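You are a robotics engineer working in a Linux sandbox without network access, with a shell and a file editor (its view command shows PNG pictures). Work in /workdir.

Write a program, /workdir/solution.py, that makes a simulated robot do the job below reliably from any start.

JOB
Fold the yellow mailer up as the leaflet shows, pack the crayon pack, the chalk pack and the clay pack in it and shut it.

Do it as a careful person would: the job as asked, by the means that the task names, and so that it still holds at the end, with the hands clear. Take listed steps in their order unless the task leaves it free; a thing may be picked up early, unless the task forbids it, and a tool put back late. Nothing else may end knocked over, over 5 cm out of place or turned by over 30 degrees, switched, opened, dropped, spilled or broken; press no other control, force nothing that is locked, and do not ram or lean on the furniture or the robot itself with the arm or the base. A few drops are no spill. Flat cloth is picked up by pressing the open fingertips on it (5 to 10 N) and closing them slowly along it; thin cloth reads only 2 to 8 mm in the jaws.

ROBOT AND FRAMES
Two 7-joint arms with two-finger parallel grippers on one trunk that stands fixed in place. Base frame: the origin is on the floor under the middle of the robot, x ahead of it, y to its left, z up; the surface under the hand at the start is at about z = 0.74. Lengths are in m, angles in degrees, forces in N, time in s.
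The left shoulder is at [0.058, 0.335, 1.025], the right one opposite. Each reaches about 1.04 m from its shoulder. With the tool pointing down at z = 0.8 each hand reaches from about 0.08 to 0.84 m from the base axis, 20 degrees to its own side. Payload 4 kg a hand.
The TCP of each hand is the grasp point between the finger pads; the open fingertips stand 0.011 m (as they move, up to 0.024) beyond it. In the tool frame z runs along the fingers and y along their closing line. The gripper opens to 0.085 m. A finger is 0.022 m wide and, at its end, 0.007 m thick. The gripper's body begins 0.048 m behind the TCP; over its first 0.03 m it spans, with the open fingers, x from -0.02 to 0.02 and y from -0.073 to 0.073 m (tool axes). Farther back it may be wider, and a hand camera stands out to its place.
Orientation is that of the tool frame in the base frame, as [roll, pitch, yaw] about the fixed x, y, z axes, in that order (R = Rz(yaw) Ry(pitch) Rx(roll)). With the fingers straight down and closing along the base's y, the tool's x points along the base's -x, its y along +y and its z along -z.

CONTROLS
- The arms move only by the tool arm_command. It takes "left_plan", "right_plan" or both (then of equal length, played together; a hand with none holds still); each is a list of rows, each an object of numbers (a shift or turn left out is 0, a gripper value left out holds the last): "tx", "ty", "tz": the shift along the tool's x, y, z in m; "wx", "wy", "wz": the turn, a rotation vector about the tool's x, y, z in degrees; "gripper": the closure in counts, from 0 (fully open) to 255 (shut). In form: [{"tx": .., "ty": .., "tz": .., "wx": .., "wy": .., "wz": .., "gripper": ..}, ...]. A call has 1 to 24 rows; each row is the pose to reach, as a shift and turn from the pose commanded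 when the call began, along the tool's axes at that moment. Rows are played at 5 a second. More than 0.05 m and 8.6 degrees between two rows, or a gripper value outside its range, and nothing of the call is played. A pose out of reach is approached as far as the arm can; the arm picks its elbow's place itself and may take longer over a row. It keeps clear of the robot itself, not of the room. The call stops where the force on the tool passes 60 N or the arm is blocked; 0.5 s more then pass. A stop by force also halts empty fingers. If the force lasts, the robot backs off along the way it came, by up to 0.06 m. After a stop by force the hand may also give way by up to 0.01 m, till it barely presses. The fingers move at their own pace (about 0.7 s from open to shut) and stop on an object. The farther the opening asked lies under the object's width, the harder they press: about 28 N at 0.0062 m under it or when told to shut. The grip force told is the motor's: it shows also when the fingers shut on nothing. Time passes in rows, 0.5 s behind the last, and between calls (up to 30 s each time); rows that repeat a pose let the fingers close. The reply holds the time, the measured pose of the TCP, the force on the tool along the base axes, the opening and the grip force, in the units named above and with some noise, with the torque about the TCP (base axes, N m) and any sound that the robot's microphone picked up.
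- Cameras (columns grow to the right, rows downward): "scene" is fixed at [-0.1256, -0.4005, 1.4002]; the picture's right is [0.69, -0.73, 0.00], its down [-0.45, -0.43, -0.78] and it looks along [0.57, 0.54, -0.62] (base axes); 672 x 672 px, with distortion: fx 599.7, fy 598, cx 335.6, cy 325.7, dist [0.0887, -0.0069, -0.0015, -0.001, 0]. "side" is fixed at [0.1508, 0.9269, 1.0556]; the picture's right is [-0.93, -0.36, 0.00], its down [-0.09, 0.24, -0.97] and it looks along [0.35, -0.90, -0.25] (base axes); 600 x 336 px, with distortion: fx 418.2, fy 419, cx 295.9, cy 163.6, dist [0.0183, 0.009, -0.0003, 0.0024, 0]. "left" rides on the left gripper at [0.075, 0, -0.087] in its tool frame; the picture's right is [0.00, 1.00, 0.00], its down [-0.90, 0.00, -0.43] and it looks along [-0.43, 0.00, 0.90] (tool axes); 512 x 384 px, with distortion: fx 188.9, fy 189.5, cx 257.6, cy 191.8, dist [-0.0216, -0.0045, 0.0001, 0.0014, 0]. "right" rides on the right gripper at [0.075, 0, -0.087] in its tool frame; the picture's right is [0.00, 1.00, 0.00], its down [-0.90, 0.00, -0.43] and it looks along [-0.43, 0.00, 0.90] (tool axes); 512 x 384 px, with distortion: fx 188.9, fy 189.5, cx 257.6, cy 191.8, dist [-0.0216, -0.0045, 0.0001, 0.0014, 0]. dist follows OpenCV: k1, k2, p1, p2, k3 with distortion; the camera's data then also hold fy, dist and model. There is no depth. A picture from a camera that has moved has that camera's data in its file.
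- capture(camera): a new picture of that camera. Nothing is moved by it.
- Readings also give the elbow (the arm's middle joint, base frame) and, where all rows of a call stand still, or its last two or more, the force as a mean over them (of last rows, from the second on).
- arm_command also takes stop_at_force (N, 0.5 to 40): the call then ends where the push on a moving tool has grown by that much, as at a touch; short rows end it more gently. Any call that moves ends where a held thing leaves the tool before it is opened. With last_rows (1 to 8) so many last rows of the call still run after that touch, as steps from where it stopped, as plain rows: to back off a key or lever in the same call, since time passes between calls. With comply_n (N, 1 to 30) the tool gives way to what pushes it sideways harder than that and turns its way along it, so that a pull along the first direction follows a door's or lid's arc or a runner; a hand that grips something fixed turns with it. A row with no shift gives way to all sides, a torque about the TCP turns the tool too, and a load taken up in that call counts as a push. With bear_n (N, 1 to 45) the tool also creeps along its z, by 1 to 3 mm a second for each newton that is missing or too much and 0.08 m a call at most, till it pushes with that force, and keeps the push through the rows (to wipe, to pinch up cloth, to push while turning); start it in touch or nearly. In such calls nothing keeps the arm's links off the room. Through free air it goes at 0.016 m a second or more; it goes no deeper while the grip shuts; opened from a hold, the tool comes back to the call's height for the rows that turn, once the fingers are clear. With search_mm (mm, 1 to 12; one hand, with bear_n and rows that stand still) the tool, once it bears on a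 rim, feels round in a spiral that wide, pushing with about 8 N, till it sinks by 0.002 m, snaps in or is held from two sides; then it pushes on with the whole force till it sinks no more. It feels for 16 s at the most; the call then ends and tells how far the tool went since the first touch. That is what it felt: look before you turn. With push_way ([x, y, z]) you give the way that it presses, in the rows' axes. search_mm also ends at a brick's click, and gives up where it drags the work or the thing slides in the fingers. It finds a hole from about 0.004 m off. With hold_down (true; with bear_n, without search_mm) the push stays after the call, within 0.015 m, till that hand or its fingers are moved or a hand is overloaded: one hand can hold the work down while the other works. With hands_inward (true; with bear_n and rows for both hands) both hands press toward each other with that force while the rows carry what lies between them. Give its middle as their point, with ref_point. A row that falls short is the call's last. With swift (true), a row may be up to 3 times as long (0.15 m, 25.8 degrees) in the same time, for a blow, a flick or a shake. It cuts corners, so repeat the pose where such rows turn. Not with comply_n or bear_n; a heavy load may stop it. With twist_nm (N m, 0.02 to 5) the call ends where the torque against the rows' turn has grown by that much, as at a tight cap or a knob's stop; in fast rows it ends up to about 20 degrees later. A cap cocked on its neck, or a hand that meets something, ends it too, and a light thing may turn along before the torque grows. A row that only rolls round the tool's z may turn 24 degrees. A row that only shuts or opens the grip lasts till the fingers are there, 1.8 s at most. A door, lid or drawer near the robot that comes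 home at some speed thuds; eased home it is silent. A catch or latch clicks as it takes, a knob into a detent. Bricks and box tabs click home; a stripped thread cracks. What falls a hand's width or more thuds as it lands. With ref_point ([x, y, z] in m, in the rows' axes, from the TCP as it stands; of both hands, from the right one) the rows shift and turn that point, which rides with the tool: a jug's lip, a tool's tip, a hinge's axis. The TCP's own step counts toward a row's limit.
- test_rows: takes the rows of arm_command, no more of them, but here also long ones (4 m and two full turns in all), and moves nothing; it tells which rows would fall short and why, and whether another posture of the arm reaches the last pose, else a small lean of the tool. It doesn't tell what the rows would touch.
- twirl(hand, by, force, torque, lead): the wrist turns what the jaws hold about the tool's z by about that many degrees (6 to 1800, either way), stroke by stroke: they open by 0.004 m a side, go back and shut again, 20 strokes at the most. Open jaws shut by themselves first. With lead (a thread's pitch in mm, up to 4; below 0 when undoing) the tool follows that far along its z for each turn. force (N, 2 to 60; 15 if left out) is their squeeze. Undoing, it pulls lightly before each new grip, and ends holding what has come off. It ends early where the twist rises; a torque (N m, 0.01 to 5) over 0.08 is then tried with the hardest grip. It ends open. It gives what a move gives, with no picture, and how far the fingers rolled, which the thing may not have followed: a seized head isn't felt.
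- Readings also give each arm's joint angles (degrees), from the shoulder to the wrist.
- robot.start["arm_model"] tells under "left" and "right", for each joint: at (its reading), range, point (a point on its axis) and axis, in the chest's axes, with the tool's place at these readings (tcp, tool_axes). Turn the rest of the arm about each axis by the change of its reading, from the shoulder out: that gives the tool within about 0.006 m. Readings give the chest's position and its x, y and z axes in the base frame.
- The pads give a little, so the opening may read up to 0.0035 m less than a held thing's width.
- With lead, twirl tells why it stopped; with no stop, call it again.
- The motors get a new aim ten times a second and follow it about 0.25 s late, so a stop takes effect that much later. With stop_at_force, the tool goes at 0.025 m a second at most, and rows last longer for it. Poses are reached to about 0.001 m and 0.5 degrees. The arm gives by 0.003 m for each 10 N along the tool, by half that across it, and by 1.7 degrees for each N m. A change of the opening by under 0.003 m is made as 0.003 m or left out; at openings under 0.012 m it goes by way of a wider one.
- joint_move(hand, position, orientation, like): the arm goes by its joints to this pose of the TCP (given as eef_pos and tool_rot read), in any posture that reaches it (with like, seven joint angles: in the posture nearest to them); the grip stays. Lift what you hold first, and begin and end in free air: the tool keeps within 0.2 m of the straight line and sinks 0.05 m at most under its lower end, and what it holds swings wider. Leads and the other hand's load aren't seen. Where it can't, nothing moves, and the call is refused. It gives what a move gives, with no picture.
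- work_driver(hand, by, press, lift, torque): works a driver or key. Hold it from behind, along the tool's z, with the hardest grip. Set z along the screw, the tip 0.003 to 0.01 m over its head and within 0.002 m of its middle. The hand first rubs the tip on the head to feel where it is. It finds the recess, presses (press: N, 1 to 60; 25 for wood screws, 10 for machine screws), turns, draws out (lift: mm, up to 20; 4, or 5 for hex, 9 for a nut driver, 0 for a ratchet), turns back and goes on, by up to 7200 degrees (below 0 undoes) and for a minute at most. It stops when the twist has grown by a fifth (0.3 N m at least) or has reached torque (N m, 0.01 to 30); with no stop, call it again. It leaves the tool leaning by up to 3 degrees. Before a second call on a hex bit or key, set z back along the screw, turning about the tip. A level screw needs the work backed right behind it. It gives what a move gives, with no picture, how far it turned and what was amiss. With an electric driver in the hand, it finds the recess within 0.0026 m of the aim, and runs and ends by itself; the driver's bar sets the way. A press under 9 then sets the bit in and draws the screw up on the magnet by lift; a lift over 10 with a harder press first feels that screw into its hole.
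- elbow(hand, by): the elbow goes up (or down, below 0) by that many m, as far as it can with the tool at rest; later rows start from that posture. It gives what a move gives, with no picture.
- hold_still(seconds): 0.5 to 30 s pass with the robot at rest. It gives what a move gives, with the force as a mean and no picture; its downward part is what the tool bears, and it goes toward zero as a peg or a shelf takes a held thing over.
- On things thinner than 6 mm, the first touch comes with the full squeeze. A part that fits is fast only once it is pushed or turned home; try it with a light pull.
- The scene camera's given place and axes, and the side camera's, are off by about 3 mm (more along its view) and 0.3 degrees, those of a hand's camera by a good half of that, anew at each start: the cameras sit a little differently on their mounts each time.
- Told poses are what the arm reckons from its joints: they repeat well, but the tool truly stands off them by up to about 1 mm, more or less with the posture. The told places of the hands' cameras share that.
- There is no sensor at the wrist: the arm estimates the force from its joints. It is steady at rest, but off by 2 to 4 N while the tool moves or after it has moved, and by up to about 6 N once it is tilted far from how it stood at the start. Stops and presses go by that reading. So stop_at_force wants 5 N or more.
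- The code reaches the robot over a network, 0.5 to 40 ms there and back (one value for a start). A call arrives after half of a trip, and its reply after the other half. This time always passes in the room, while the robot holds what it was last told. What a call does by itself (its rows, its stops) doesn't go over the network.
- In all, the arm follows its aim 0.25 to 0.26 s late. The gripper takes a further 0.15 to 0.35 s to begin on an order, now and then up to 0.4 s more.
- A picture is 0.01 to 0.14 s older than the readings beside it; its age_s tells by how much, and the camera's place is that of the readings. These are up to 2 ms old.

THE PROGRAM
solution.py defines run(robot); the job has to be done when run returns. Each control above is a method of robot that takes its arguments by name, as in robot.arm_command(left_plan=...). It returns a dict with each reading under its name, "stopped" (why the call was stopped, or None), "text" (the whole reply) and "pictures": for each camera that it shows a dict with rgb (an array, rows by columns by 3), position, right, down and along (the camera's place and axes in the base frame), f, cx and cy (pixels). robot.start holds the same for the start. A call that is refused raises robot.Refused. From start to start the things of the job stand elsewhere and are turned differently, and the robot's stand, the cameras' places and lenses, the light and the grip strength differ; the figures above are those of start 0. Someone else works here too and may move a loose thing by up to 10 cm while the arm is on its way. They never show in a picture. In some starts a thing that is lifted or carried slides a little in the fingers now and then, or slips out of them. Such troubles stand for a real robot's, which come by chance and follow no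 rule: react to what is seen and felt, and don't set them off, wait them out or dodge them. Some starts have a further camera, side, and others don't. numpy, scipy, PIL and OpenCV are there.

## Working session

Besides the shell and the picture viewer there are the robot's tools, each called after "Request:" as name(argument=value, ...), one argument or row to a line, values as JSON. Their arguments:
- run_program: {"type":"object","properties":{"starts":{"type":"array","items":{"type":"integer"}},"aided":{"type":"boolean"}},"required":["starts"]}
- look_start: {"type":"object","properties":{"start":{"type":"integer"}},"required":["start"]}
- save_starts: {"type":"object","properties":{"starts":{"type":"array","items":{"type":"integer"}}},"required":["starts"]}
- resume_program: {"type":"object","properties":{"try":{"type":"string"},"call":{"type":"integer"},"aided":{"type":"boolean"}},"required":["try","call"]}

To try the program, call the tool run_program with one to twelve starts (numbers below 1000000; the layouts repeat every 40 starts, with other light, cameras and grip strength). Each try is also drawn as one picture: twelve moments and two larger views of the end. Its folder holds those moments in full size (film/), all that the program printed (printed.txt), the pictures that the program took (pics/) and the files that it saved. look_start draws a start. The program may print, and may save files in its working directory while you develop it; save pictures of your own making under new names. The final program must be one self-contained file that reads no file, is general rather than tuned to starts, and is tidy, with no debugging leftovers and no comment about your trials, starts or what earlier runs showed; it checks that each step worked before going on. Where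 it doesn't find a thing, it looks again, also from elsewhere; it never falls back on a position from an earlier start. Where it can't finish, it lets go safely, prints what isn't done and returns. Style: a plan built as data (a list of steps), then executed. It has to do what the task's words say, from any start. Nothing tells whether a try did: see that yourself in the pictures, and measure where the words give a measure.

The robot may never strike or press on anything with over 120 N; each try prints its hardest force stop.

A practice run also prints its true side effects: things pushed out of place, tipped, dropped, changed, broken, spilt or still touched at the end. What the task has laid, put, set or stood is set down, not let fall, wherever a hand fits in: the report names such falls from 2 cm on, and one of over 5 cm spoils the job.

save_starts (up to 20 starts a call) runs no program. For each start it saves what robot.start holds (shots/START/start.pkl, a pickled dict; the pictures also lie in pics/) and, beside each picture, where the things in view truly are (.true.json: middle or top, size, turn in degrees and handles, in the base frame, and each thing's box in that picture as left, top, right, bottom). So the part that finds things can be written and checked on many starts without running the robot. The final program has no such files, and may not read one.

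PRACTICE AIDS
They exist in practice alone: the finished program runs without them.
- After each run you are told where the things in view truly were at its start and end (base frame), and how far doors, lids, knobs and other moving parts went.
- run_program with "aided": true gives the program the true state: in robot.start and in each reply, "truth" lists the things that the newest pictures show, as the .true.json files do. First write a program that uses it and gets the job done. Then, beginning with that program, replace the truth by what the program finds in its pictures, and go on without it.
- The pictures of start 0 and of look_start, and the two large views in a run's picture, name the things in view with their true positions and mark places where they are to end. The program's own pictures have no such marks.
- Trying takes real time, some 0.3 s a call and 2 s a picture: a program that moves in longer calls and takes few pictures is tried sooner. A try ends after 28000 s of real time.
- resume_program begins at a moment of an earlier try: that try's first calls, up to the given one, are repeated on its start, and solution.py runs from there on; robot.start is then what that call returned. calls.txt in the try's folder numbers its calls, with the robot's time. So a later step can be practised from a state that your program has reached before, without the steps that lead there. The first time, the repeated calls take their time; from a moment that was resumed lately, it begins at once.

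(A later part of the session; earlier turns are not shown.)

```bash
cd /workdir; cat src/10_base.py src/20_model.py src/30_vision.py src/32_track.py
```

```text
"""Fold the yellow mailer as its leaflet shows, pack the three art packs in it and shut it.

Lengths are in mm, angles in degrees, forces in N. Most paths are written in the mailer's own
frame: its origin is on the table under the middle of the floor, u points to the robot's right,
v toward the lid and z up. A side is +1 (right) or -1 (left).

Card springs back, so each crease is bent well past the angle at which it has to rest.
"""
from collections import namedtuple
from itertools import product

import cv2
import numpy as np
from scipy.optimize import least_squares
from scipy.spatial.transform import Rotation

TABLE = 740.0
U, V, Z = np.eye(3)
HANDS = ("left", "right")
SIDE = {1: "right", -1: "left"}


class Trouble(Exception):
    """Something didn't go as planned; the step may be tried again."""


# ---------------------------------------------------------------- geometry

def vec(*values):
    return np.array(values, float)


def sin(degrees):
    return np.sin(np.radians(degrees))


def cos(degrees):
    return np.cos(np.radians(degrees))


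def turn(axis, degrees):
    """The rotation about a unit axis."""
    return cv2.Rodrigues(np.asarray(axis, float) * np.radians(degrees))[0]


def wrap(degrees, period=360):
    return (degrees + period / 2) % period - period / 2


def unit(vectors):
    return vectors / np.maximum(np.linalg.norm(vectors, axis=-1, keepdims=True), 1e-9)


def raised(out, angle):
    """The level direction out, raised by an angle."""
    return cos(angle) * out + sin(angle) * Z


def lean(u=0, v=0, spin=0):
    """Tool axes with the fingers down and the wrist leaning toward +u and +v. Without spin the jaws
    close along u and the camera is on the robot's side."""
    return turn(V, u) @ turn(U, -v) @ turn(Z, spin) @ np.column_stack([-V, -U, -Z])


def lead(axes, way):
    """The corner of the shut fingertips that leads along a way, from their middle."""
    shares = way @ axes[:, :2]
    return axes[:, :2] @ (np.where(np.abs(shares) > 1e-3, np.sign(shares), 0) * (11, 7))


def thickness(axes, way):
    """How far the shut fingers, which widen behind their tips, stand out along a way."""
    corners = np.array([(x, s * y, z) for x in (-11, 11) for s in (-1, 1) for y, z in ((7, 0), (12, -6))])
    return (corners @ axes.T @ way).max()


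def give(axes, force):
    """How much farther the arm has to aim in order to push with a force."""
    return axes @ ((0.72, 0.72, 0.31) * (force @ axes))


def finger_length(opening):
    """How far the fingertips stand beyond the TCP."""
    return np.sqrt(57.5 ** 2 - (opening / 2 - 5.7) ** 2) - 33.2


Pose = namedtuple("Pose", "place axes opening")


class Frame:
    """A frame on the table: where its origin lies and how its u axis is turned."""

    def __init__(self, x, y, yaw):
        self.x, self.y, self.yaw = x, y, yaw
        self.origin, self.axes = vec(x, y, TABLE), turn(Z, yaw)

    def to_base(self, points):
        return self.origin + np.asarray(points, float) @ self.axes.T

    def to_local(self, points):
        return (np.asarray(points, float) - self.origin) @ self.axes

    def tip(self, point, axes, opening=0.0, width=None):
        """The pose with the middle of the fingertips at a point. width is that of a thing which keeps
        the jaws from reaching their opening."""
        back = finger_length(opening if width is None else width) * axes[:, 2]
        return Pose(self.to_base(np.asarray(point, float) - back), self.axes @ axes, opening)

    def low(self, point, axes, opening=0.0, width=None):
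        """The same, with the fingertips' lowest corner at the point's height."""
        return self.tip(np.asarray(point, float) - lead(axes, -Z)[2] * Z, axes, opening, width)


# ---------------------------------------------------------------- the mailer

HALF_CARD = 1.4
Panel = namedtuple("Panel", "parent hinge out outline")


def cut_blank():
    """The panels of the flat blank, parents first. Each folds up about the line through hinge
    that runs across out."""
    def mirrored(half):
        return half + [(-u, v) for u, v in reversed(half)]

    panels = {
        "floor": Panel(None, (0, 0), (0, 1), mirrored([(93.4, -49), (93.4, 49)])),
        "front wall": Panel("floor", (0, -49), (0, -1), mirrored([(90, -49), (90, -107.5), (11, -107.5), (5, -99)])),
        "back wall": Panel("floor", (0, 49), (0, 1), mirrored([(90, 49), (90, 108)])),
        "lid": Panel("back wall", (0, 108), (0, 1), mirrored([(82, 108), (82, 202.5)])),
        "tuck flap": Panel("lid", (0, 202.5), (0, 1),
                           mirrored([(77.5, 202.5), (77.5, 236), (75, 246), (68, 253.5), (58, 256.5)]))}
    ear = [(90, 52), (131, 52), (135.5, 56), (135.5, 90), (110, 105.5), (90, 106)]
    wing = [(82, 111), (95, 114), (107, 122), (117, 132), (133, 151), (133, 179), (82, 197)]
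    for s, side in SIDE.items():
        for name, parent, outline in (
                ("front ear", "front wall", [(u, -v) for u, v in ear]),
                ("back ear", "back wall", ear),
                ("lid wing", "lid", wing),
                ("outer wall", "floor", [(93.4, -50.5), (152.5, -50.5), (152.5, 50.5), (93.4, 50.5)]),
                ("wall top", f"{side} outer wall", [(152.5, -46.5), (159.2, -46.5), (159.2, 46.5), (152.5, 46.5)]),
                ("inner wall", f"{side} wall top", [(159.2, -46.5), (216.7, -43.3), (216.7, 43.3), (159.2, 46.5)])):
            panels[f"{side} {name}"] = Panel(parent, (s * outline[0][0], 0), (s, 0), [(s * u, v) for u, v in outline])
    return panels


PANELS = cut_blank()
NAMES = list(PANELS)
CORNER = vec(-230, -120)


def draw_blank():
    """Which panel covers each square millimetre of the flat blank; -1 where there is none."""
    drawing = np.full((390, 460), -1, np.int32)
    for k, panel in enumerate(PANELS.values()):
        cv2.fillPoly(drawing, [np.round(panel.outline - CORNER).astype(np.int32)], k)
    return drawing


def sample_outlines(spacing=4.0):
    """Points along all panel outlines: panel number, place, outward direction, and whether the
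    card is cut there rather than creased."""
    samples = []
    for k, panel in enumerate(PANELS.values()):
        outline = np.array(panel.outline, np.float32)
        sense = np.sign(cv2.contourArea(outline, True))
        for a, b in zip(outline, np.roll(outline, -1, axis=0)):
            out = sense * unit(vec(b[1] - a[1], a[0] - b[0]))
            count = int(np.linalg.norm(b - a) / spacing)
            for point in a + (b - a) * ((np.arange(count) + 0.5) / max(count, 1))[:, None]:
                u, v = np.round(point + 1.6 * out - CORNER).astype(int)
                beyond = DRAWING[v, u]
                creased = beyond >= 0 and (PANELS[NAMES[beyond]].parent == NAMES[k] or panel.parent == NAMES[beyond])
                samples.append((k, (*point, 0), (*out, 0), not creased))
    return [np.array(column) for column in zip(*samples)]


DRAWING = draw_blank()
EDGE_PANEL, EDGE_POINT, EDGE_OUT, EDGE_CUT = sample_outlines()


class Mailer:
    """A state of the mailer: x, y, yaw, then the angle of each panel's crease (0 is flat)."""

    def __init__(self, state):
        self.state = np.array(state, float)
        self.frame = Frame(*self.state[:3])
        self.fold = dict(zip(NAMES[1:], self.state[3:]))
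        places = {"floor": (self.frame.axes, self.frame.to_base(HALF_CARD * Z))}
        for name, angle in self.fold.items():
            panel = PANELS[name]
            axes, origin = places[panel.parent]
            hinge, bend = vec(*panel.hinge, 0), turn((panel.out[1], -panel.out[0], 0), angle)
            places[name] = (axes @ bend, origin + axes @ (hinge - bend @ hinge))
        self.axes, self.origins = (np.array(column) for column in zip(*places.values()))

    def changed(self, folds):
        return Mailer([*self.state[:3], *{**self.fold, **folds}.values()])

    def moved(self, x, y, yaw):
        return Mailer([x, y, yaw, *self.state[3:]])

    def carry(self, panel, directions):
        """Directions in the flat blank, as their panels now carry them in the base frame."""
        return np.einsum("...ij,...j->...i", self.axes[panel], directions)

    def place(self, panel, points):
        return self.origins[panel] + self.carry(panel, points)

    def outlines(self):
        return [self.place(k, np.pad(np.array(panel.outline, float), ((0, 0), (0, 1))))
                for k, panel in enumerate(PANELS.values())]

    def meets(self, eye, points):
        """For each panel and each line of sight, the share of the way from eye to the point at which
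        the line meets that panel; infinite where it passes by."""
        start = np.einsum("kij,ki->kj", self.axes, eye - self.origins)[:, None]
        way = (points - eye) @ self.axes
        share = -start[..., 2] / np.where(np.abs(way[..., 2]) < 1e-6, 1e-6, way[..., 2])
        spot = np.clip(start[..., :2] + share[..., None] * way[..., :2] - CORNER + 0.5, 0, (459, 389)).astype(int)
        inside = DRAWING[spot[..., 1], spot[..., 0]] == np.arange(len(NAMES))[:, None]
        return np.where(inside & (share > 0), share, np.inf)


# ---------------------------------------------------------------- seeing

CARD_YELLOW = 0.30


def disc(size):
    return cv2.getStructuringElement(cv2.MORPH_ELLIPSE, (size, size))


def read(image, pixels):
    """The values of an image at fractional pixels."""
    flat = pixels.reshape(-1, pixels.shape[-2], 2).astype(np.float32)
    values = cv2.remap(image, flat, None, cv2.INTER_LINEAR, borderMode=cv2.BORDER_REPLICATE)
    return values.reshape(pixels.shape[:-1] + image.shape[2:])


class Picture:
    """A hand camera's picture. mount corrects the camera's told pose: a shift and a turn in its own axes."""

    def __init__(self, hand, data, mount):
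        self.hand, self.data = hand, data
        self.remount(mount)
        self.rgb = cv2.GaussianBlur(np.asarray(data["rgb"], np.float32), (0, 0), 0.6) + 4
        red, green, blue = np.moveaxis(self.rgb, 2, 0)
        self.yellow = (green - blue) / (green + blue)
        self.card = (self.yellow > CARD_YELLOW) & (red > 0.95 * green)
        light = np.log(self.rgb.sum(2))
        self.dark_line = cv2.morphologyEx(light, cv2.MORPH_BLACKHAT, disc(7))
        black = ((self.rgb.max(2) < 85) & (np.ptp(self.rgb, axis=2) < 22)).astype(np.uint8)
        column, row = int(data["cx"]), int(data["cy"])
        black[row + 16:, column - 12:column + 12] = 1
        gripper = cv2.dilate(cv2.morphologyEx(black, cv2.MORPH_OPEN, disc(5)), disc(13))
        self.clear = np.pad(1.0 - gripper[3:-3, 3:-3], 3).astype(np.float32)
        self.vote = (2.0 * self.card - 1).astype(np.float32) * self.clear

    def remount(self, mount):
        told = np.array([self.data[name] for name in ("right", "down", "along")], float).T
        self.mount = np.array(mount, float)
        self.eye = 1000 * np.array(self.data["position"], float) + told @ self.mount[:3]
        self.axes = told @ Rotation.from_rotvec(self.mount[3:], degrees=True).as_matrix()

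    def project(self, points):
        local = (points - self.eye) @ self.axes
        x, y = np.moveaxis(np.clip(local[..., :2] / np.maximum(local[..., 2:], 1), -1.8, 1.8), -1, 0)
        k1, k2, p1, p2, k3 = self.data.get("dist", [0] * 5)
        r2 = x * x + y * y
        gain = 1 + r2 * (k1 + r2 * (k2 + r2 * k3))
        x, y = x * gain + 2 * p1 * x * y + p2 * (r2 + 2 * x * x), y * gain + 2 * p2 * x * y + p1 * (r2 + 2 * y * y)
        f = self.data["f"]
        return np.stack([f * x + self.data["cx"], self.data.get("fy", f) * y + self.data["cy"]], -1) - 0.5

    def on_level(self, pixels, z):
        """The points at a height that some pixels show."""
        f, centre = self.data["f"], (self.data["cx"] - 0.5, self.data["cy"] - 0.5)
        lens = np.array([(f, 0, centre[0]), (0, self.data.get("fy", f), centre[1]), (0, 0, 1)])
        slopes = cv2.undistortPoints(pixels[:, None], lens, np.array(self.data.get("dist", [0] * 5), float))[:, 0]
        rays = np.pad(slopes, ((0, 0), (0, 1)), constant_values=1) @ self.axes.T
        return self.eye + rays * (z - self.eye[2]) / np.minimum(rays[:, 2:], -0.05)

    def covered(self, mailer):
        """The pixels that the mailer would cover."""
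        mask = np.zeros(self.card.shape, np.uint8)
        for outline in mailer.outlines():
            cv2.fillPoly(mask, [np.round(8 * self.project(outline)).astype(np.int32)], 1, shift=3)
        return mask > 0


def overlap(mailer, pictures):
    """Yellow pixels that the mailer would cover, less the others that it would cover."""
    return sum(picture.vote[picture.covered(mailer)].sum() for picture in pictures)


def search_pose(mailer, pictures, reach, swing):
    """The mailer where it covers the yellow best, within reach and swing of where it was."""
    points = mailer.frame.to_local(np.concatenate(
        [outline + share * (outline.mean(0) - outline) for outline in mailer.outlines() for share in (0.05, 0.5)]))
    votes = [cv2.GaussianBlur(picture.vote, (0, 0), 2) for picture in pictures]

    def slide(place, yaw, reach):
        for step in (20, 6, 2):
            shifts = np.array(list(product(*[step * np.arange(-(reach // step), reach // step + 1)] * 2, [0])))
            placed = Frame(*place, yaw).to_base(points) + shifts[:, None]
            score = sum(read(vote, picture.project(placed)).sum(1) for vote, picture in zip(votes, pictures))
            place, reach = place + shifts[score.argmax(), :2], min(reach, step)
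        return mailer.moved(*place, yaw)

    for step in (6, 2):
        x, y, yaw = mailer.state[:3]
        mailer = max((slide(vec(x, y), yaw + more, reach) for more in np.arange(-swing, swing + 1, step)),
                     key=lambda candidate: overlap(candidate, pictures))
        reach, swing = 12, 4
    return mailer


Edges = namedtuple("Edges", "panel point pixel normal outer")


def visible_edges(mailer, picture):
    """The edge points that a picture should show: outer ones, where yellow ends, and inner ones,
    where the card's dark cut face stands before other panels."""
    middle = mailer.place(EDGE_PANEL, EDGE_POINT)
    sight = unit(middle - picture.eye)
    distance = np.linalg.norm(middle - picture.eye, axis=1)
    pixel_size = distance / picture.data["f"]
    out, face = mailer.carry(EDGE_PANEL, EDGE_OUT), mailer.axes[EDGE_PANEL, :, 2]
    across = unit(np.cross(np.cross(face, out), sight))
    across *= np.where((across * out).sum(1) < 0, -1, 1)[:, None]
    offset = across * pixel_size[:, None]
    others = EDGE_PANEL != np.arange(len(NAMES))[:, None]
    before = [np.where(others, mailer.meets(picture.eye, middle + k * offset), np.inf).min(0) for k in (-2, 0)]
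    unhidden = np.minimum(*before) > 1 - 6 / distance
    inside, near, far = (np.isfinite(mailer.meets(picture.eye, middle + k * offset)).any(0) for k in (-3.5, 2.5, 5))
    outer = inside & ~near & ~far
    inner = inside & near & far & EDGE_CUT & (-2 * HALF_CARD * (sight * out).sum(1) > 0.75 * pixel_size)
    point = EDGE_POINT - np.outer(outer * HALF_CARD * np.sign((sight * face).sum(1)), Z)
    pixel = picture.project(mailer.place(EDGE_PANEL, point))
    tangent = unit(picture.project(middle + np.cross(face, out)) - picture.project(middle))
    normal = tangent[:, ::-1] * (1, -1)
    normal *= np.sign((normal * (picture.project(middle + offset) - picture.project(middle))).sum(1))[:, None]
    keep = unhidden & (outer | inner) & (read(picture.clear, pixel) > 0.99)
    return Edges(EDGE_PANEL[keep], point[keep], pixel[keep], normal[keep], outer[keep])


def find_edges(edges, picture, reach):
    """How many pixels along its normal each edge really lies; NaN where it isn't found."""
    steps = np.arange(-reach - 2, reach + 2.1, 0.5)
    line = edges.pixel[:, None] + steps[:, None] * edges.normal[:, None]
    yellow, dark = read(picture.yellow, line), read(picture.dark_line, line)
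    inside, outside = yellow[:, :-6], yellow[:, 6:]
    drop = (inside - outside) * (inside > CARD_YELLOW) * (outside < CARD_YELLOW)
    strength = np.where(edges.outer[:, None], drop / 0.1, dark[:, 3:-3] / 0.15)
    strength *= read(picture.clear, line)[:, 3:-3] > 0.5
    middle = steps[3:-3]
    peak = (strength * np.exp(-0.3 * (middle / reach) ** 2)).argmax(1)
    weight = np.maximum(strength - 0.5 * strength.max(1, keepdims=True), 0) * (np.abs(middle - middle[peak, None]) < 2)
    found = strength[np.arange(len(peak)), peak] > 1
    return np.where(found, (weight * middle).sum(1) / np.maximum(weight.sum(1), 1e-9), np.nan)


def fit(mailer, pictures, slack, mount_slack=0):
    """Draw the model's edges onto the pictures' edges. slack tells how far each number of the state
    may be off, mount_slack the same for the cameras' mounts, which are then corrected too.
    Returns the mailer and the share of its outer edges that lie where the pictures show them."""
    count = len(mailer.state)
    mounts = {picture.hand: picture.mount for picture in pictures}
    slack = np.concatenate([slack, *[mount_slack * vec(1, 1, 1, 0.1, 0.1, 0.1)] * len(mounts)])
    free = np.flatnonzero(slack)
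    first = np.concatenate([mailer.state, *mounts.values()])

    def adopt(numbers):
        for picture in pictures:
            picture.remount(numbers[count:].reshape(-1, 6)[list(mounts).index(picture.hand)])
        return Mailer(numbers[:count])

    def along_normals(numbers):
        model = adopt(numbers)
        return np.concatenate([(picture.project(model.place(e.panel, e.point)) * e.normal).sum(1)
                               for picture, e in zip(pictures, edges)])

    numbers = first.copy()
    for reach in (7, 5, 3, 2, 2):
        mailer = adopt(numbers)
        edges = [visible_edges(mailer, picture) for picture in pictures]
        seen = [(e, picture) for e, picture in zip(edges, pictures) if len(e.panel)]
        if not seen:
            return mailer, 0.0
        miss = np.concatenate([find_edges(e, picture, reach) for e, picture in seen])
        found, now = np.isfinite(miss), along_normals(numbers)
        slopes = np.stack([(along_normals(numbers + 0.1 * np.eye(len(first))[k]) - now) / 0.1 for k in free], 1)[found]
        left, prior = miss[found], np.diag(slack[free] ** -2.0)
        for scale in (reach, reach / 2, reach / 3):
            weighted = slopes.T * (0.5 / (1 + (left / scale) ** 2) ** 2)
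            change = np.linalg.solve(weighted @ slopes + prior,
                                     weighted @ miss[found] + prior @ (first - numbers)[free])
            left = miss[found] - slopes @ change
        numbers[free] += change
    outer = np.concatenate([e.outer for e in edges])
    return adopt(numbers), (np.abs(left[outer[found]]) < 1.5).sum() / max(outer.sum(), 40)


def scan_crease(mailer, pictures, name, angles):
    """The mailer with one crease at the angle that explains the pictures best."""
    likely = mailer.fold[name]
    return max((mailer.changed({name: angle}) for angle in angles),
               key=lambda model: overlap(model, pictures) - 1.5 * abs(model.fold[name] - likely))


def track(mailer, pictures, changed):
    """Follow the mailer from its likely state to the one in the pictures."""
    slack = vec(10, 10, 5, *[12 if name in changed else 4 for name in NAMES[1:]])
    results = []
    for reach, swing in ((20, 6), (140, 42)):
        model = search_pose(mailer, pictures, reach, swing)
        for name in NAMES:
            if name in changed:
                model = scan_crease(model, pictures, name, range(0, 120, 3))
        results.append(fit(model, pictures, slack))
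        if results[-1][1] > 0.75:
            break
    return max(results, key=lambda result: result[1])
```

```bash
cd /workdir; cat src/34_table.py src/36_packs.py src/40_arms.py src/50_cell.py
```

```text
class TableMap:
    """Where the table is free: bare wood, or the blank lying on it. What no picture shows isn't free."""
    STEP = 3.0
    CORNER = vec(100, -450)

    def __init__(self, pictures):
        rows, columns = np.mgrid[:290, :380]
        grid = np.stack([self.CORNER[0] + self.STEP * rows, self.CORNER[1] + self.STEP * columns, TABLE + 0 * rows], -1)
        warmth = np.zeros(rows.shape)
        for picture in pictures:
            pixels = picture.project(grid)
            red, green, blue = np.moveaxis(read(picture.rgb, pixels), -1, 0)
            seen = np.maximum((red - blue) / (red + blue), 1.7 * (green - blue) / (green + blue))
            warmth = np.maximum(warmth, seen * (read(picture.clear, pixels) > 0.99))
        wood = np.median(warmth[(warmth > 0.12) & (warmth < 0.38)])
        taken = warmth < 0.58 * wood
        _, labels, stats, _ = cv2.connectedComponentsWithStats(taken.astype(np.uint8))
        free = ~taken | (stats[labels, cv2.CC_STAT_AREA] < 350)
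        _, labels, stats, _ = cv2.connectedComponentsWithStats(free.astype(np.uint8), connectivity=4)
        free = labels == 1 + stats[1:, cv2.CC_STAT_AREA].argmax()
        width = free.sum(1)
        first = int(np.argmax(width > 0.6 * width.max()))
        self.edge = self.CORNER[0] + self.STEP * first
        free[:first + 3] = True
        inside, outside = (cv2.distanceTransform(part.astype(np.uint8), cv2.DIST_L2, 5) for part in (free, ~free))
        self.distance = self.STEP * (inside - outside)

    def gap(self, points):
        """How far points lie from the things on the table."""
        return read(self.distance, ((points[..., :2] - self.CORNER) / self.STEP)[..., ::-1])


# Each pack's colour: its strongest channel, and by what factor that passes the other two.
PACK_COLOURS = {"crayon pack": (0, 1.9), "chalk pack": (2, 1.3), "clay pack": (1, 1.25)}
PACK_LENGTH, PACK_WIDTH, PACK_HEIGHT = 78.0, 42.0, 17.0
PACK_CORNERS = np.array(list(product((-0.5, 0.5), (-0.5, 0.5), (0, 1)))) * (PACK_WIDTH, PACK_LENGTH, PACK_HEIGHT)
ALL_ROUND = np.array([(cos(angle), sin(angle)) for angle in range(0, 360, 15)]).T
Pack = namedtuple("Pack", "frame base misfit")


def colour_patches(picture, name):
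    """The hulls of the patches in a pack's colour, largest first."""
    channel, factor = PACK_COLOURS[name]
    others = np.delete(picture.rgb, channel, 2).max(2)
    mask = (picture.rgb[..., channel] > np.maximum(factor * others, others + 12)).astype(np.uint8)
    contours = cv2.findContours(mask, cv2.RETR_EXTERNAL, cv2.CHAIN_APPROX_SIMPLE)[0]
    return [cv2.convexHull(contour)[:, 0].astype(float)
            for contour in sorted(contours, key=cv2.contourArea, reverse=True)[:5] if cv2.contourArea(contour) > 60]


def find_pack(name, pictures, base_at):
    """The best fit of a pack lying flat, its length along v, to a patch of its colour; None if there is
    no such patch. base_at tells how far over the table a pack would lie at a place."""
    packs = []
    for picture in pictures:
        for hull in colour_patches(picture, name):
            top = picture.on_level(hull, TABLE + PACK_HEIGHT)
            centre, sides, angle = cv2.minAreaRect(top[:, :2].astype(np.float32))
            if not (25 < min(sides) < 75 and 55 < max(sides) < 115):
                continue
            base, extent = base_at(vec(*centre, TABLE)), (hull @ ALL_ROUND).max(0) + 0.4

            def misses(pose):
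                return (picture.project(Frame(*pose).to_base(PACK_CORNERS + base * Z)) @ ALL_ROUND).max(0) - extent

            result = least_squares(misses, [*centre, angle + 90 * (sides[0] > sides[1])], loss="soft_l1")
            pixel_size = np.linalg.norm(top.mean(0) - picture.eye) / picture.data["f"]
            packs.append(Pack(Frame(*result.x), base, pixel_size * np.sqrt(np.mean(result.fun ** 2))))
    return min(packs, key=lambda pack: pack.misfit, default=None)


# ---------------------------------------------------------------- the arms

FULL_OPENING = 85.2
ROWS_A_CALL = 20


class Arms:
    """Moves the hands through poses in the base frame, and keeps what they were last told and what they read."""

    def __init__(self, robot):
        self.robot, self.reading, self.clicks = robot, dict(robot.start), 0
        self.aim = {hand: self.measured(hand) for hand in HANDS}

    def call(self, control, **arguments):
        try:
            reply = getattr(self.robot, control)(**arguments)
        except self.robot.Refused as refusal:
            raise Trouble(f"{control} was refused: {refusal}") from None
        self.reading.update(reply)
        self.clicks += "click" in reply["text"]
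        return reply

    def measured(self, hand):
        axes = Rotation.from_euler("xyz", self.reading[f"{hand}_tool_rot"], degrees=True).as_matrix()
        return Pose(1000 * np.array(self.reading[f"{hand}_eef_pos"], float), axes, self.opening(hand))

    def opening(self, hand):
        return 1000 * self.reading[f"{hand}_opening"]

    def fingertips(self, hand):
        pose = self.measured(hand)
        return pose.place + finger_length(0) * pose.axes[:, 2]

    def force(self, hand):
        return np.array(self.reading[f"{hand}_ft_force"], float)

    def adopt_poses(self):
        """After a stop the robot aims at where its hands are."""
        self.aim = {hand: self.measured(hand)._replace(opening=aim.opening) for hand, aim in self.aim.items()}

    def take_posture(self, hand, place, joints):
        self.call("joint_move", hand=hand, position=[x / 1000 for x in place], orientation=[180, 0, 180], like=joints)
        self.adopt_poses()

    def move(self, hand, *way, step=40):
        self.move_both({hand: way}, step)

    def move_both(self, ways, step=40):
        """Lead each hand through its way in rows of at most step. The hands pass their poses together."""
        paths = {hand: [self.aim[hand]] for hand in ways}
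        for k in range(max(map(len, ways.values()))):
            legs = {hand: (paths[hand][-1], way[min(k, len(way) - 1)]) for hand, way in ways.items()}
            turns = {hand: Rotation.from_matrix(a.axes.T @ b.axes).as_rotvec() for hand, (a, b) in legs.items()}
            length = max(max(np.linalg.norm(b.place - a.place) / step, np.degrees(np.linalg.norm(turns[hand])) / 8)
                         for hand, (a, b) in legs.items())
            for share in np.linspace(0, 1, max(1, int(np.ceil(length - 1e-6))) + 1)[1:]:
                for hand, (a, b) in legs.items():
                    axes = a.axes @ Rotation.from_rotvec(share * turns[hand]).as_matrix()
                    paths[hand].append(Pose(a.place + share * (b.place - a.place), axes, b.opening))
        self.play({hand: path[1:] for hand, path in paths.items()})

    def row(self, hand, pose):
        aim = self.aim[hand]
        shift = (pose.place - aim.place) @ aim.axes / 1000
        twist = Rotation.from_matrix(aim.axes.T @ pose.axes).as_rotvec(degrees=True)
        closure = np.clip(255 * (1 - pose.opening / FULL_OPENING), 0, 255)
        return dict(zip(("tx", "ty", "tz", "wx", "wy", "wz", "gripper"), map(float, (*shift, *twist, closure))))

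    def play(self, paths):
        while any(paths.values()):
            parts = {hand: path[:ROWS_A_CALL] for hand, path in paths.items()}
            reply = self.call("arm_command", **{f"{hand}_plan": [self.row(hand, pose) for pose in part]
                                                for hand, part in parts.items()})
            stopped, aims = reply["stopped"], dict(self.aim)
            if stopped:
                self.adopt_poses()
                if "held thing" not in stopped:
                    raise Trouble(stopped)
                # Card that slides out from between the jaws stops a call, too; both hands go on.
                done = int(stopped.split("row ")[1].split()[0]) - 1
                left = len(max(paths.values(), key=len)) - done
                paths = {hand: paths[hand][done:] if hand in paths else [aims[hand]] * left for hand in HANDS}
                continue
            for hand, part in parts.items():
                self.aim[hand] = part[-1]
                short = np.linalg.norm(self.measured(hand).place - part[-1].place)
                if short > (3 if "out of reach" in reply["text"] else 15) + 0.8 * np.linalg.norm(self.force(hand)):
                    self.adopt_poses()
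                    raise Trouble(f"the {hand} hand can't reach its place")
            paths = {hand: path[ROWS_A_CALL:] for hand, path in paths.items()}


# ---------------------------------------------------------------- the work place

UPRIGHT = lean()
WORK_YAW = -95.0


def within_reach(s, pose):
    """The pose, drawn toward the shoulder on side s if the wrist would stand too far from it."""
    wrist = pose.place - 312 * pose.axes[:, 2] - (58, -s * 335, 1025)
    excess = np.hypot(*wrist[:2]) - np.sqrt(715 ** 2 - wrist[2] ** 2)
    return pose._replace(place=pose.place - max(excess, 0) * unit(wrist * (1, 1, 0)))


class Cell(Arms):
    """The robot, with what it knows of the table and the mailer."""

    def __init__(self, robot):
        super().__init__(robot)
        self.mounts = {hand: np.zeros(6) for hand in HANDS}
        self.mailer, self.table, self.pictures, self.attempt = None, None, [], 0

    @property
    def box(self):
        return self.mailer.frame

    @property
    def fold(self):
        return self.mailer.fold

    def felt(self, hand):
        """The force on a hand, along the mailer's axes."""
        return self.force(hand) @ self.box.axes

    def capture(self, hand):
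        return Picture(hand, self.call("capture", camera=hand)["pictures"][hand], self.mounts[hand])

    def hover(self, frame, v, z, spin=0):
        """Both hands side by side over a frame, above all that can stand there."""
        self.move_both({hand: [within_reach(s, frame.tip([s * 150, v, z], lean(spin=-s * spin)))]
                        for s, hand in SIDE.items()})

    def park(self, shift=0):
        flat = self.fold["back wall"] < 45
        self.hover(Frame(self.box.x, self.box.y, WORK_YAW), (70 if flat else -25) + shift, 260 if flat else 290)
        if any(np.linalg.norm(self.measured(hand).place - self.aim[hand].place) > 3 for hand in HANDS):
            self.adopt_poses()

    def look(self, likely):
        """Measure the mailer anew; likely names the creases that may have changed, and their likely angles."""
        self.mailer = self.mailer.changed(likely)
        for shift in (0, -60, 40):
            self.park(shift)
            self.pictures = [self.capture(hand) for hand in HANDS]
            mailer, quality = track(self.mailer, self.pictures, likely)
            if quality > 0.55:
                self.mailer = mailer
                return
        raise Trouble("the mailer can't be made out")

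    def inside(self, point):
        u, v, _ = self.box.to_local(point)
        return abs(u) < 86 and abs(v) < 48

    def base_at(self, point):
        """How far over the table a pack lies at a point: in the mailer, on the tray or on the table itself."""
        return 2 * HALF_CARD if self.inside(point) else 5.0 if self.table.gap(point[None])[0] < 0 else 0.0

    def find(self, name, pictures):
        return find_pack(name, pictures, self.base_at)

    def hold(self, hand, spot, axes, force, above, brace=0 * Z):
        """Press the card on the table with shut fingertips. Returns the way back up."""
        box, push, point = self.box, brace - force * Z, vec(*spot, 3.5)
        self.move(hand, box.low([*spot, above], axes), box.low(point + 4 * Z, axes))
        unloaded, deeper = self.felt(hand), give(axes, push)
        self.move(hand, box.low(point, axes), *[box.low(point + deeper, axes)] * 2, step=8)
        for _ in range(3):
            exerted = unloaded - self.felt(hand)
            if np.linalg.norm(push - exerted) < 5 or exerted[2] > -4:
                break
            more = np.clip(push[2] / exerted[2], 0.7, 1.8)
            deeper = more * deeper + give(axes, (push - more * exerted) * (1, 1, 0))
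            self.move(hand, *[box.low(point + deeper, axes)] * 2, step=8)
        if self.felt(hand)[2] - unloaded[2] < force / 2 or self.fingertips(hand)[2] > TABLE + 14:
            raise Trouble(f"the {hand} hand doesn't hold the card down")
        return [box.low(point, axes), box.low(point + 8 * Z, axes)]

    def hold_floor(self, s, worker, v=-8, tilt=11):
        """The hand on side s goes to the pose worker while the other holds the mailer's floor down.
        Returns the holder's way out."""
        box, axes = self.box, lean(-6 * s, -tilt)
        above = box.low([-28 * s, v - 24, 130], axes)
        self.move_both({SIDE[-s]: [above], SIDE[s]: [worker]})
        return self.hold(SIDE[-s], (-28 * s, v), axes, 42, 60) + [above]

    def let_go(self):
        """Take the hands out of the work one by one, whatever they were doing."""
        for hand in sorted(HANDS, key=lambda hand: np.linalg.norm(self.force(hand))):
            here = self.measured(hand)
            loose = here._replace(opening=min(here.opening + 10, FULL_OPENING) * (here.opening > 1.5))
            back = loose._replace(place=here.place - 30 * here.axes[:, 2])
            high = back._replace(place=vec(*back.place[:2], max(back.place[2], TABLE + 250)))
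            for way in ([loose] * 4, [back], [high]):
                try:
                    self.move(hand, *way, step=20)
                except Trouble as trouble:
                    print("While letting go:", trouble)
```

```bash
cd /workdir; cat src/60_flat.py src/70_sides.py
```

```text
# ---------------------------------------------------------------- finding and placing the blank

def take_posture(cell):
    """Elbows up and out: the posture from which all later paths can be reached."""
    cell.take_posture("left", (480, 300, 1030), [-24, 30, -58, 85, 25, 80, 147])
    cell.take_posture("right", (480, -200, 1030), [-16, 28, -50, 80, 21, 82, 146])


def survey(cell):
    """Find the flat blank, correct the cameras' mounts on it by looking from two sides, and map the table."""
    slack = np.pad(vec(10, 10, 5), (0, len(NAMES) - 1))
    pictures = []
    for x, y in ((450, 180), (380, 180), (480, 330), (480, 0)):
        cell.hover(Frame(x, y, -90), 0, 270)
        pictures += [cell.capture(hand) for hand in HANDS]
        guess = search_pose(Mailer([x - 40, y, -90, *slack[3:]]), pictures[-2:], 280, 180)
        blank, quality = fit(guess, pictures[-2:], slack)
        if quality > 0.6:
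            break
    else:
        raise Trouble("no flat yellow blank is to be seen")
    over = Frame(blank.frame.x, blank.frame.y, WORK_YAW)
    for spin in (0, 179):
        cell.hover(over, 80, 260, spin)
        pictures += [cell.capture(hand) for hand in HANDS]
    cell.hover(over, 80, 260)
    blank, quality = fit(blank, pictures, slack, mount_slack=2.0)
    if quality < 0.8:
        raise Trouble("the pictures of the blank don't agree")
    cell.mailer, cell.table = blank, TableMap(pictures)
    cell.mounts = {picture.hand: picture.mount for picture in pictures}


SIDE_ROOM = [(s * u, v, 0) for s in SIDE for u, v in ((222, -50), (222, 50), (262, -30), (262, 20), (140, 100))]
FLAT_ROOM = SIDE_ROOM + [(-65, 260, 0), (65, 260, 0), (-138, 185, 0), (138, 185, 0)]
TUCK_ROOM = FLAT_ROOM + [(-30, 290, 0), (5, 290, 0)]
BOX_ROOM = [(s * 185, v, 0) for s in SIDE for v in (-60, 0, 60, 130)]
Berth = namedtuple("Berth", "room front low high")
# room: points that must be free; front: the least way from the floor's middle to the table's edge;
# low, high: the corners of the area in which both arms reach well.
FOR_CREASING = Berth(TUCK_ROOM, 90, (375, 190), (450, 240))
FOR_FRONT = Berth(FLAT_ROOM, 131, (395, 190), (520, 240))
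FOR_BACK = Berth(TUCK_ROOM, 70, (380, 190), (450, 240))
FOR_SIDES = Berth(SIDE_ROOM, 70, (430, 195), (470, 240))
FOR_PACKING = Berth(BOX_ROOM, 70, (450, 110), (485, 150))


def berth_cost(cell, berth, places, yaw, spare):
    points = Frame(0, 0, yaw).to_base(berth.room)[:, :2] + places[:, None]
    lack = np.maximum(spare - cell.table.gap(points), 0).max(1)
    lack += np.maximum(cell.table.edge + berth.front + spare - places[:, 0], 0)
    outside = places - np.clip(places, np.add(berth.low, spare), np.subtract(berth.high, spare))
    return lack + 0.2 * np.linalg.norm(outside, axis=1)


def best_place(cell, berth):
    places = np.mgrid[300:600:2, 100:400:2].reshape(2, -1).T
    middle = np.add(berth.low, berth.high) / 2
    return places[(berth_cost(cell, berth, places, WORK_YAW, spare=8)
                   + 0.01 * np.linalg.norm(places - middle, axis=1)).argmin()]


def lies_in(cell, berth):
    box = cell.box
    here, there = (berth_cost(cell, berth, np.array([place]), yaw, spare=0)[0]
                   for place, yaw in (((box.x, box.y), box.yaw), (best_place(cell, berth), WORK_YAW)))
    return here < there + 2 and abs(wrap(box.yaw - WORK_YAW)) < 3


def drag(cell, berth):
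    """Press on the card with both hands and slide it to its berth. The card lags behind the fingers,
    so they go a little farther."""
    if cell.fold["back wall"] < 45:
        grips = {"left": ((-60, 170), UPRIGHT), "right": ((125, 0), UPRIGHT)}
    elif cell.fold["left outer wall"] < 10 and cell.fold["right outer wall"] < 10:
        grips = {hand: ((s * 130, -12), lean(s * 18, -3)) for s, hand in SIDE.items()}
    else:
        return shift_box(cell, berth)

    def at(frame, z):
        return {hand: frame.low([*spot, z], axes) for hand, (spot, axes) in grips.items()}

    def lead_hands(*stations, step=40):
        cell.move_both({hand: [station[hand] for station in stations] for hand in HANDS}, step)

    start = cell.mailer.state[:3]
    way = np.append(best_place(cell, berth) - start[:2], wrap(WORK_YAW - start[2]))
    shares = np.linspace(0, 1, int(max(np.linalg.norm(way[:2]) / 10, abs(way[2]) / 3.3)) + 3)
    frames = [Frame(*start + share * way * (1.15, 1.15, 1.2)) for share in shares]
    lead_hands(at(frames[0], 130), at(frames[0], 10))
    lead_hands(at(frames[0], -1.6), step=6)
    lead_hands(*[at(frame, -1.6) for frame in frames[1:]])
    lead_hands(at(frames[-1], 10), step=8)
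    lead_hands(at(frames[-1], 130))
    cell.mailer = cell.mailer.moved(*start + way)


def shift_box(cell, berth):
    """Take the standing box by its front wall and slide it to its berth."""
    start, goal, wall = cell.box, Frame(*best_place(cell, berth), WORK_YAW), cell.fold["front wall"]
    axes = lean(0, min(wall, 90) - 90, -90)

    def at(frame, radius, opening):
        return frame.tip(vec(32, -49, HALF_CARD) + radius * raised(-V, min(wall, 90)), axes, opening)

    cell.move("left", start.tip([-260, -25, 290], UPRIGHT))
    cell.move("right", start.tip([110, -40, 270], axes, 26), at(start, 130, 26), at(start, 75, 26))
    cell.move("right", at(start, 42, 26), *[at(start, 42, 0)] * 6, step=12)
    cell.move("right", *[at(goal, 42, 0)] * 2, step=10)
    cell.mailer = cell.mailer.moved(goal.x, goal.y, goal.yaw)
    cell.move("right", *[at(goal, 42, 26)] * 5, at(goal, 75, 26), step=12)
    cell.move("right", at(goal, 130, 26), goal.tip([110, -40, 270], axes))


# ---------------------------------------------------------------- creasing flat flaps

def lift_edge(cell, hand, hinge, out, length, spot, holder_axes, push, angle):
    """No finger fits under a flat flap. So one hand holds the card down at spot, while the other pushes
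    on the flap's cut edge and takes it up by friction, till the crease keeps a bend."""
    box, holder, hinge = cell.box, "left" if hand == "right" else "right", vec(*hinge, 0)
    half = 11 if out[1] else 7

    def edge_at(point):
        return box.tip(point + half * out, UPRIGHT)

    def pressure(bend):
        return (cell.felt(hand) - unloaded) @ raised(out, bend)

    edge, above = hinge + length * out, box.low([*spot, 60], holder_axes)
    cell.move_both({hand: [edge_at(edge + 8 * out + 60 * Z)], holder: [above]})
    cell.move(hand, edge_at(edge + 8 * out + 10 * Z))
    release = cell.hold(holder, spot, holder_axes, min(46, 2 * push), 10)
    unloaded, held = cell.felt(hand), cell.aim[holder]
    braced = held._replace(place=held.place + box.axes @ give(holder_axes, 0.55 * push * out))
    cell.move(hand, edge_at(edge + 8 * out - 1.5 * Z), edge_at(edge - 2 * Z), step=6)
    aim = edge + give(UPRIGHT, -push * out) - (3 + 6 * max(0, out[1])) * Z
    cell.move_both({hand: [edge_at(aim)], holder: [braced]}, step=4)
    for _ in range(3):
        if pressure(0) > push - 2:
            break
        aim -= give(UPRIGHT, min(6, push - pressure(0)) * out)
        cell.move(hand, edge_at(aim))
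    bend, kept = 0, True
    for _ in range(12):
        stride, more = min(6 if bend < 16 else 12, angle - bend), np.clip(0.6 * (push - pressure(bend)), -4, 4)
        way = []
        for to in np.linspace(bend, bend + stride, int(np.ceil(stride / 3)) + 1)[1:]:
            swing = raised(out, to) - raised(out, bend)
            way.append(aim + length * swing + give(UPRIGHT, -push * swing - more * raised(out, to)))
        cell.move(hand, *map(edge_at, way))
        aim, edge = way[-1], box.to_local(cell.fingertips(hand)) - half * out
        bend = max(0, np.degrees(np.arctan2(edge[2], (edge - hinge) @ out)))
        kept = pressure(bend) > push / 3
        if bend > angle - 3 or not kept:
            break
    cell.move_both({hand: [edge_at(edge)], holder: [held]}, step=6)
    beyond = hinge + (length + 14) * out
    cell.move(hand, edge_at(edge + 8 * out - 3 * Z), edge_at(beyond + (edge[2] + (-6 if kept else 2)) * Z),
              edge_at(beyond + 70 * Z), step=20)
    cell.move(holder, *release, above)


def lift_side(cell, s):
    lift_edge(cell, SIDE[s], (s * 156, 0), s * U, 60.7, (s * 132, 0), lean(-s * 30), 16 + cell.attempt, 50)


def lift_tuck(cell):
    lift_edge(cell, "left", (-12, 202.5), V, 54, (10, 180), lean(38), 25 + cell.attempt, 50)


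def lift_front(cell):
    lift_edge(cell, "right", (24, -49), -V, 58.5, (20, 2), lean(-24, 28), 29 + cell.attempt, 44)


# ---------------------------------------------------------------- front wall, back wall and ears

def fold_front(cell):
    """Slip under the creased front wall, raise it and push it far over the floor."""
    box, holder_axes, axes = cell.box, lean(-22, 28), lean(20, -8)

    def at(angle, radius, dz=0):
        return box.tip(vec(40, -49, HALF_CARD + dz) + radius * raised(-V, angle) - lead(axes, V - 0.5 * Z), axes)

    cell.move_both({"left": [box.low([12, 2, 60], holder_axes)], "right": [box.low([40, -135, 70], axes)]})
    release = cell.hold("left", (12, 2), holder_axes, 40, 10, brace=-4 * V)
    cell.move("right", at(17, 72, -13))
    cell.move("right", at(17, 62, -13), at(17, 52, -13), at(24, 52, -14), at(31, 52, -15), at(40, 53, -16),
              at(50, 53, -16), at(60, 54, -15), at(70, 54, -13), at(80, 55, -11), step=10)
    cell.move("right", *[at(angle, 47) for angle in (90, 100, 110, 120, 130, 140, 148, 155, 160, 160)])
    cell.move("right", *[at(angle, 47) for angle in range(150, 55, -10)], at(60, 70, 30))
    cell.move("left", *release, box.low([12, 2, 90], holder_axes))


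def fold_back(cell):
    """Raise back wall, lid and tuck flap as one lever by the flap's edge, in two strokes, so that the
    lid's crease isn't bent; then push the wall itself far over the floor."""
    box, holder_axes, tilted = cell.box, lean(35), lean(0, 18)

    def at(angle, radius, dz=0, dv=0, axes=UPRIGHT):
        return box.tip(vec(55, 49 + dv, dz) + radius * raised(V, angle) - 11 * axes[:, 0], axes)

    cell.move_both({"left": [box.tip([-60, 200, 200], UPRIGHT)], "right": [box.low([138, 2, 40], holder_axes)]})
    release = cell.hold("right", (138, 2), holder_axes, 35, 40)
    cell.move("left", at(4.5, 216, 100), at(4.5, 216, 10))
    cell.move("left", at(4.5, 214, -15), at(4.5, 202, -15), *[at(a, 201, -15) for a in (8, 12, 16, 20)], step=8)
    cell.move("left", *[at(a, 201, -15) for a in range(24, 57, 4)])
    cell.move("left", *[at(a, 201, -15) for a in range(50, 25, -6)], at(22, 215, -15), at(22, 228, -15))
    cell.move("left", at(21, 215, -68, 8.5), at(21, 201, -68, 8.5), step=15)
    cell.move("left", *[at(a, 201, -68 + (a - 21) * 0.08, 8.5) for a in np.linspace(21, 85, 15)[1:]])
    cell.move("left", *[at(a, 138) for a in range(85, 128, 7)])
    cell.move("left", at(126, 110), at(126, 80, axes=tilted), at(126, 52, axes=tilted), step=15)
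    cell.move("left", *[at(a, 52, axes=tilted) for a in (138, 138, 147, 147, 153, 153, 153)], step=5)
    cell.move("left", *[at(a, 52, axes=tilted) for a in range(145, 119, -8)], at(110, 70, axes=tilted),
              *[at(a, 105, axes=tilted) for a in range(100, 59, -8)], step=20)
    cell.move("right", *release, box.low([170, 0, 120], UPRIGHT))
    cell.move("left", box.low([0, 150, 270], UPRIGHT))


def fold_ear(cell, s, wall):
    """Sweep an ear round its hinge till it nearly meets its wall."""
    box, hand, back = cell.box, SIDE[s], wall == "back"
    out, upright = (V if back else -V), cell.fold[f"{wall} wall"]
    hinge, inward = s * 90 * U + 49 * out + HALF_CARD * Z + 15 * raised(out, upright), raised(out, upright + 90)
    # How the wrist leans outward and back as the ear's angle grows.
    angles, outward, backward = zip(*([(0, 50, 12), (35, 48, 2), (70, 38, -12), (110, 30, -16), (170, 26, -18)]
                                      if back else [(0, 28, -15), (90, 28, -5), (170, 26, 0)]))

    def at(angle, radius=36, dz=0, deeper=0):
        along, push = s * cos(angle) * U + sin(angle) * inward, -s * sin(angle) * U + cos(angle) * inward
        spin = np.interp(angle, [35, 110], [12, 0]) if back and s < 0 else 0
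        axes = lean(s * np.interp(angle, angles, outward), np.interp(angle, angles, backward), spin)
        point = hinge + radius * along - push * (thickness(axes, push) + HALF_CARD - deeper)
        return box.tip([*point[:2], np.interp(angle, [0, 90, 180], [16, 19, 16]) + dz], axes)

    release = cell.hold_floor(s, box.low([s * 170, -70, 130], lean(s * 25)), v=0, tilt=10)
    if back:
        cell.move(hand, at(-10, 80, 90, -12), at(-10, 70, 15, -14), at(-10, 38, 0, -14))
    else:
        cell.move(hand, at(-10, 35, 90, -48), at(-10, 35, 0, -44), at(-10, 35, 0, -12))
    cell.move(hand, *[at(a, deeper=np.interp(a, [0, 120, 180], [0, 2, 4])) for a in [*range(-10, 181, 10), 180, 180]])
    cell.move(hand, *[at(a) for a in range(165, 69, -15)], at(70, 40, 10, -4), at(70, 70, 90, -4))
    cell.move(SIDE[-s], *release)


# ---------------------------------------------------------------- the side walls

def side_hold(cell, s):
    return cell.hold_floor(s, cell.box.low([s * 190, -50, 150], lean(s * 20)))


def raise_walls(cell):
    """Folding the ears has drawn the front and back walls outward; push both up again."""
    box, axes = cell.box, lean(20)

    def lead_finger(*points, step=40):
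        cell.move("right", *[box.tip(point, axes) for point in points], step=step)

    release = side_hold(cell, 1)
    lead_finger((100, -120, 110), (68, -115, 38))
    lead_finger((68, -57, 38), step=15)
    lead_finger((68, -78, 38), step=4)
    lead_finger((68, -90, 100), (190, -50, 170), (215, 60, 170), (205, 160, 130), (122, 160, 98))
    lead_finger((122, 100, 98), (122, 55, 108), step=20)
    lead_finger((122, 100, 104), step=8)
    lead_finger((215, 100, 140), (215, 0, 150))
    cell.move("left", *release)


def roll_side(cell, s):
    """Raise a side and roll its inner wall over the ears; on the way back, crease its narrow top."""
    box, hand, out = cell.box, SIDE[s], s * U
    hinge = vec(s * 93.4, -12, HALF_CARD)

    def at(u, z, tilt=32):
        return box.tip([s * u, -12, z], lean(s * tilt, -6))

    def behind_flap(outer, flap, radius, tilt=32):
        axes, push = lean(s * tilt, -6), raised(out, flap + 90)
        point = hinge + 66 * raised(out, outer) + radius * raised(out, flap)
        return box.tip(point - push * (thickness(axes, push) + HALF_CARD), axes)

    def on_top(outer, top, inner, tilt, deeper=3):
        flap = outer + top + inner
        point = hinge + 59.1 * raised(out, outer) + 6.7 * raised(out, outer + top) + 8 * raised(out, flap)
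        point += (HALF_CARD - deeper) * raised(out, flap - 90) + 7 * raised(out, 180 - tilt)
        return box.tip(point, lean(s * tilt, -6))

    release = side_hold(cell, s)
    cell.move(hand, at(240, 60), at(236, 6))
    cell.move(hand, at(222, 6), at(218, 9), at(214, 14), at(209, 19), at(200, 21), at(185, 22),
              behind_flap(2, 81, 17), step=12)
    cell.move(hand, *[behind_flap(*stage) for stage in ((10, 90, 16), (20, 100, 16), (32, 112, 15), (45, 125, 15),
                                                        (60, 140, 16), (75, 155, 17), (86, 166, 18, 26))], step=12)
    cell.move(hand, at(77, 68, 20), at(75, 62, 18), at(74, 56, 18), step=4)
    cell.move(hand, on_top(88, 80, 34, 20), on_top(75, 88, 24, 24), on_top(60, 100, 12, 28, 4),
              on_top(48, 112, 2, 32, 6), *[on_top(38, 124, -8, 35, 8)] * 3, step=5)
    cell.move(hand, on_top(42, 80, 10, 35, 0), on_top(42, 60, 20, 35, -8), at(170, 110, 35), step=8)
    cell.move(SIDE[-s], *release)


def pinch_ears(cell, s):
    """Take both ears of a side by their tips and draw them down, which stands the front and back walls
    upright. The hand keeps its hold."""
    box, hand = cell.box, SIDE[s]

    def at(z, opening=0.3):
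        return box.tip([s * 90, 0.5, z], lean(0, -10), opening)

    def height():
        return cell.fingertips(hand)[2] - TABLE

    cell.move(hand, at(130, 22), at(65, 22))
    cell.move(hand, at(21, 22), step=20)
    cell.move(hand, *[at(21)] * 7)
    walls = (cell.fold["front wall"] + cell.fold["back wall"]) / 2
    goal, z = height() - (86 - walls) / 1.15, 17
    for _ in range(8):
        if height() - goal < 0.8 or cell.felt(hand)[2] > 48:
            break
        z -= np.clip(height() - goal, 1.5, 5)
        cell.move(hand, at(z), step=2)
    return [at(height() - 1), *[at(height() - 1, 20)] * 5, at(70, 20), at(130, 20)]


def lock_side(cell, s):
    """Close the rolled side over the ears between the jaws, slide its tab into the floor's slot and
    press its top flat. The first side needs the walls held upright from the other."""
    box, hand, out = cell.box, SIDE[s], s * U

    def astride(outer, radius, tilt, width, opening=None, back=0):
        axes = lean(s * tilt, -6)
        point = vec(s * 93.4, -12, HALF_CARD) + radius * raised(out, outer) + HALF_CARD * raised(out, outer - 90)
        point += width / 2 * raised(out, 180 - tilt) - back * axes[:, 2]
        return box.tip(point, axes, width if opening is None else opening, width)

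    def on_wall(z, opening):
        return astride(90, z, 0, 9.5, opening)

    def on_top(z):
        return box.tip([s * 89.5, -12, z], lean(0, -6))

    if cell.fold[f"{SIDE[-s]} outer wall"] < 80:
        release = pinch_ears(cell, -s)
    else:
        release = side_hold(cell, s)
    clicks = cell.clicks
    cell.move(hand, astride(30, 58, 55, 52, back=60))
    cell.move(hand, astride(30, 56, 55, 52), step=12)
    cell.move(hand, astride(50, 52, 48, 50), astride(70, 48, 40, 46), astride(88, 42, 30, 40), step=12)
    cell.move(hand, astride(90, 34, 20, 38), astride(90, 24, 10, 36), astride(90, 13, 2, 35), step=8)
    for width in (26, 20, 15, 11):
        cell.move(hand, *[astride(90, 13, 0, width)] * 3)
    cell.move(hand, *[on_wall(13, 6)] * 4)
    cell.move(hand, on_wall(1, 6), step=3)
    if cell.clicks == clicks:
        cell.move(hand, *[on_wall(1, 3)] * 3, on_wall(-11, 3), step=3)
    cell.move(hand, on_wall(11, 6), *[on_wall(11, 20)] * 4, step=5)
    cell.move(hand, on_wall(80, 20), *[on_wall(76, 0)] * 4, step=20)
    cell.move(hand, on_top(64), *[on_top(49)] * 2, step=5)
    cell.move(hand, on_top(70), step=6)
    cell.move(hand, on_top(130))
    cell.move(SIDE[-s], *release, step=20)
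```

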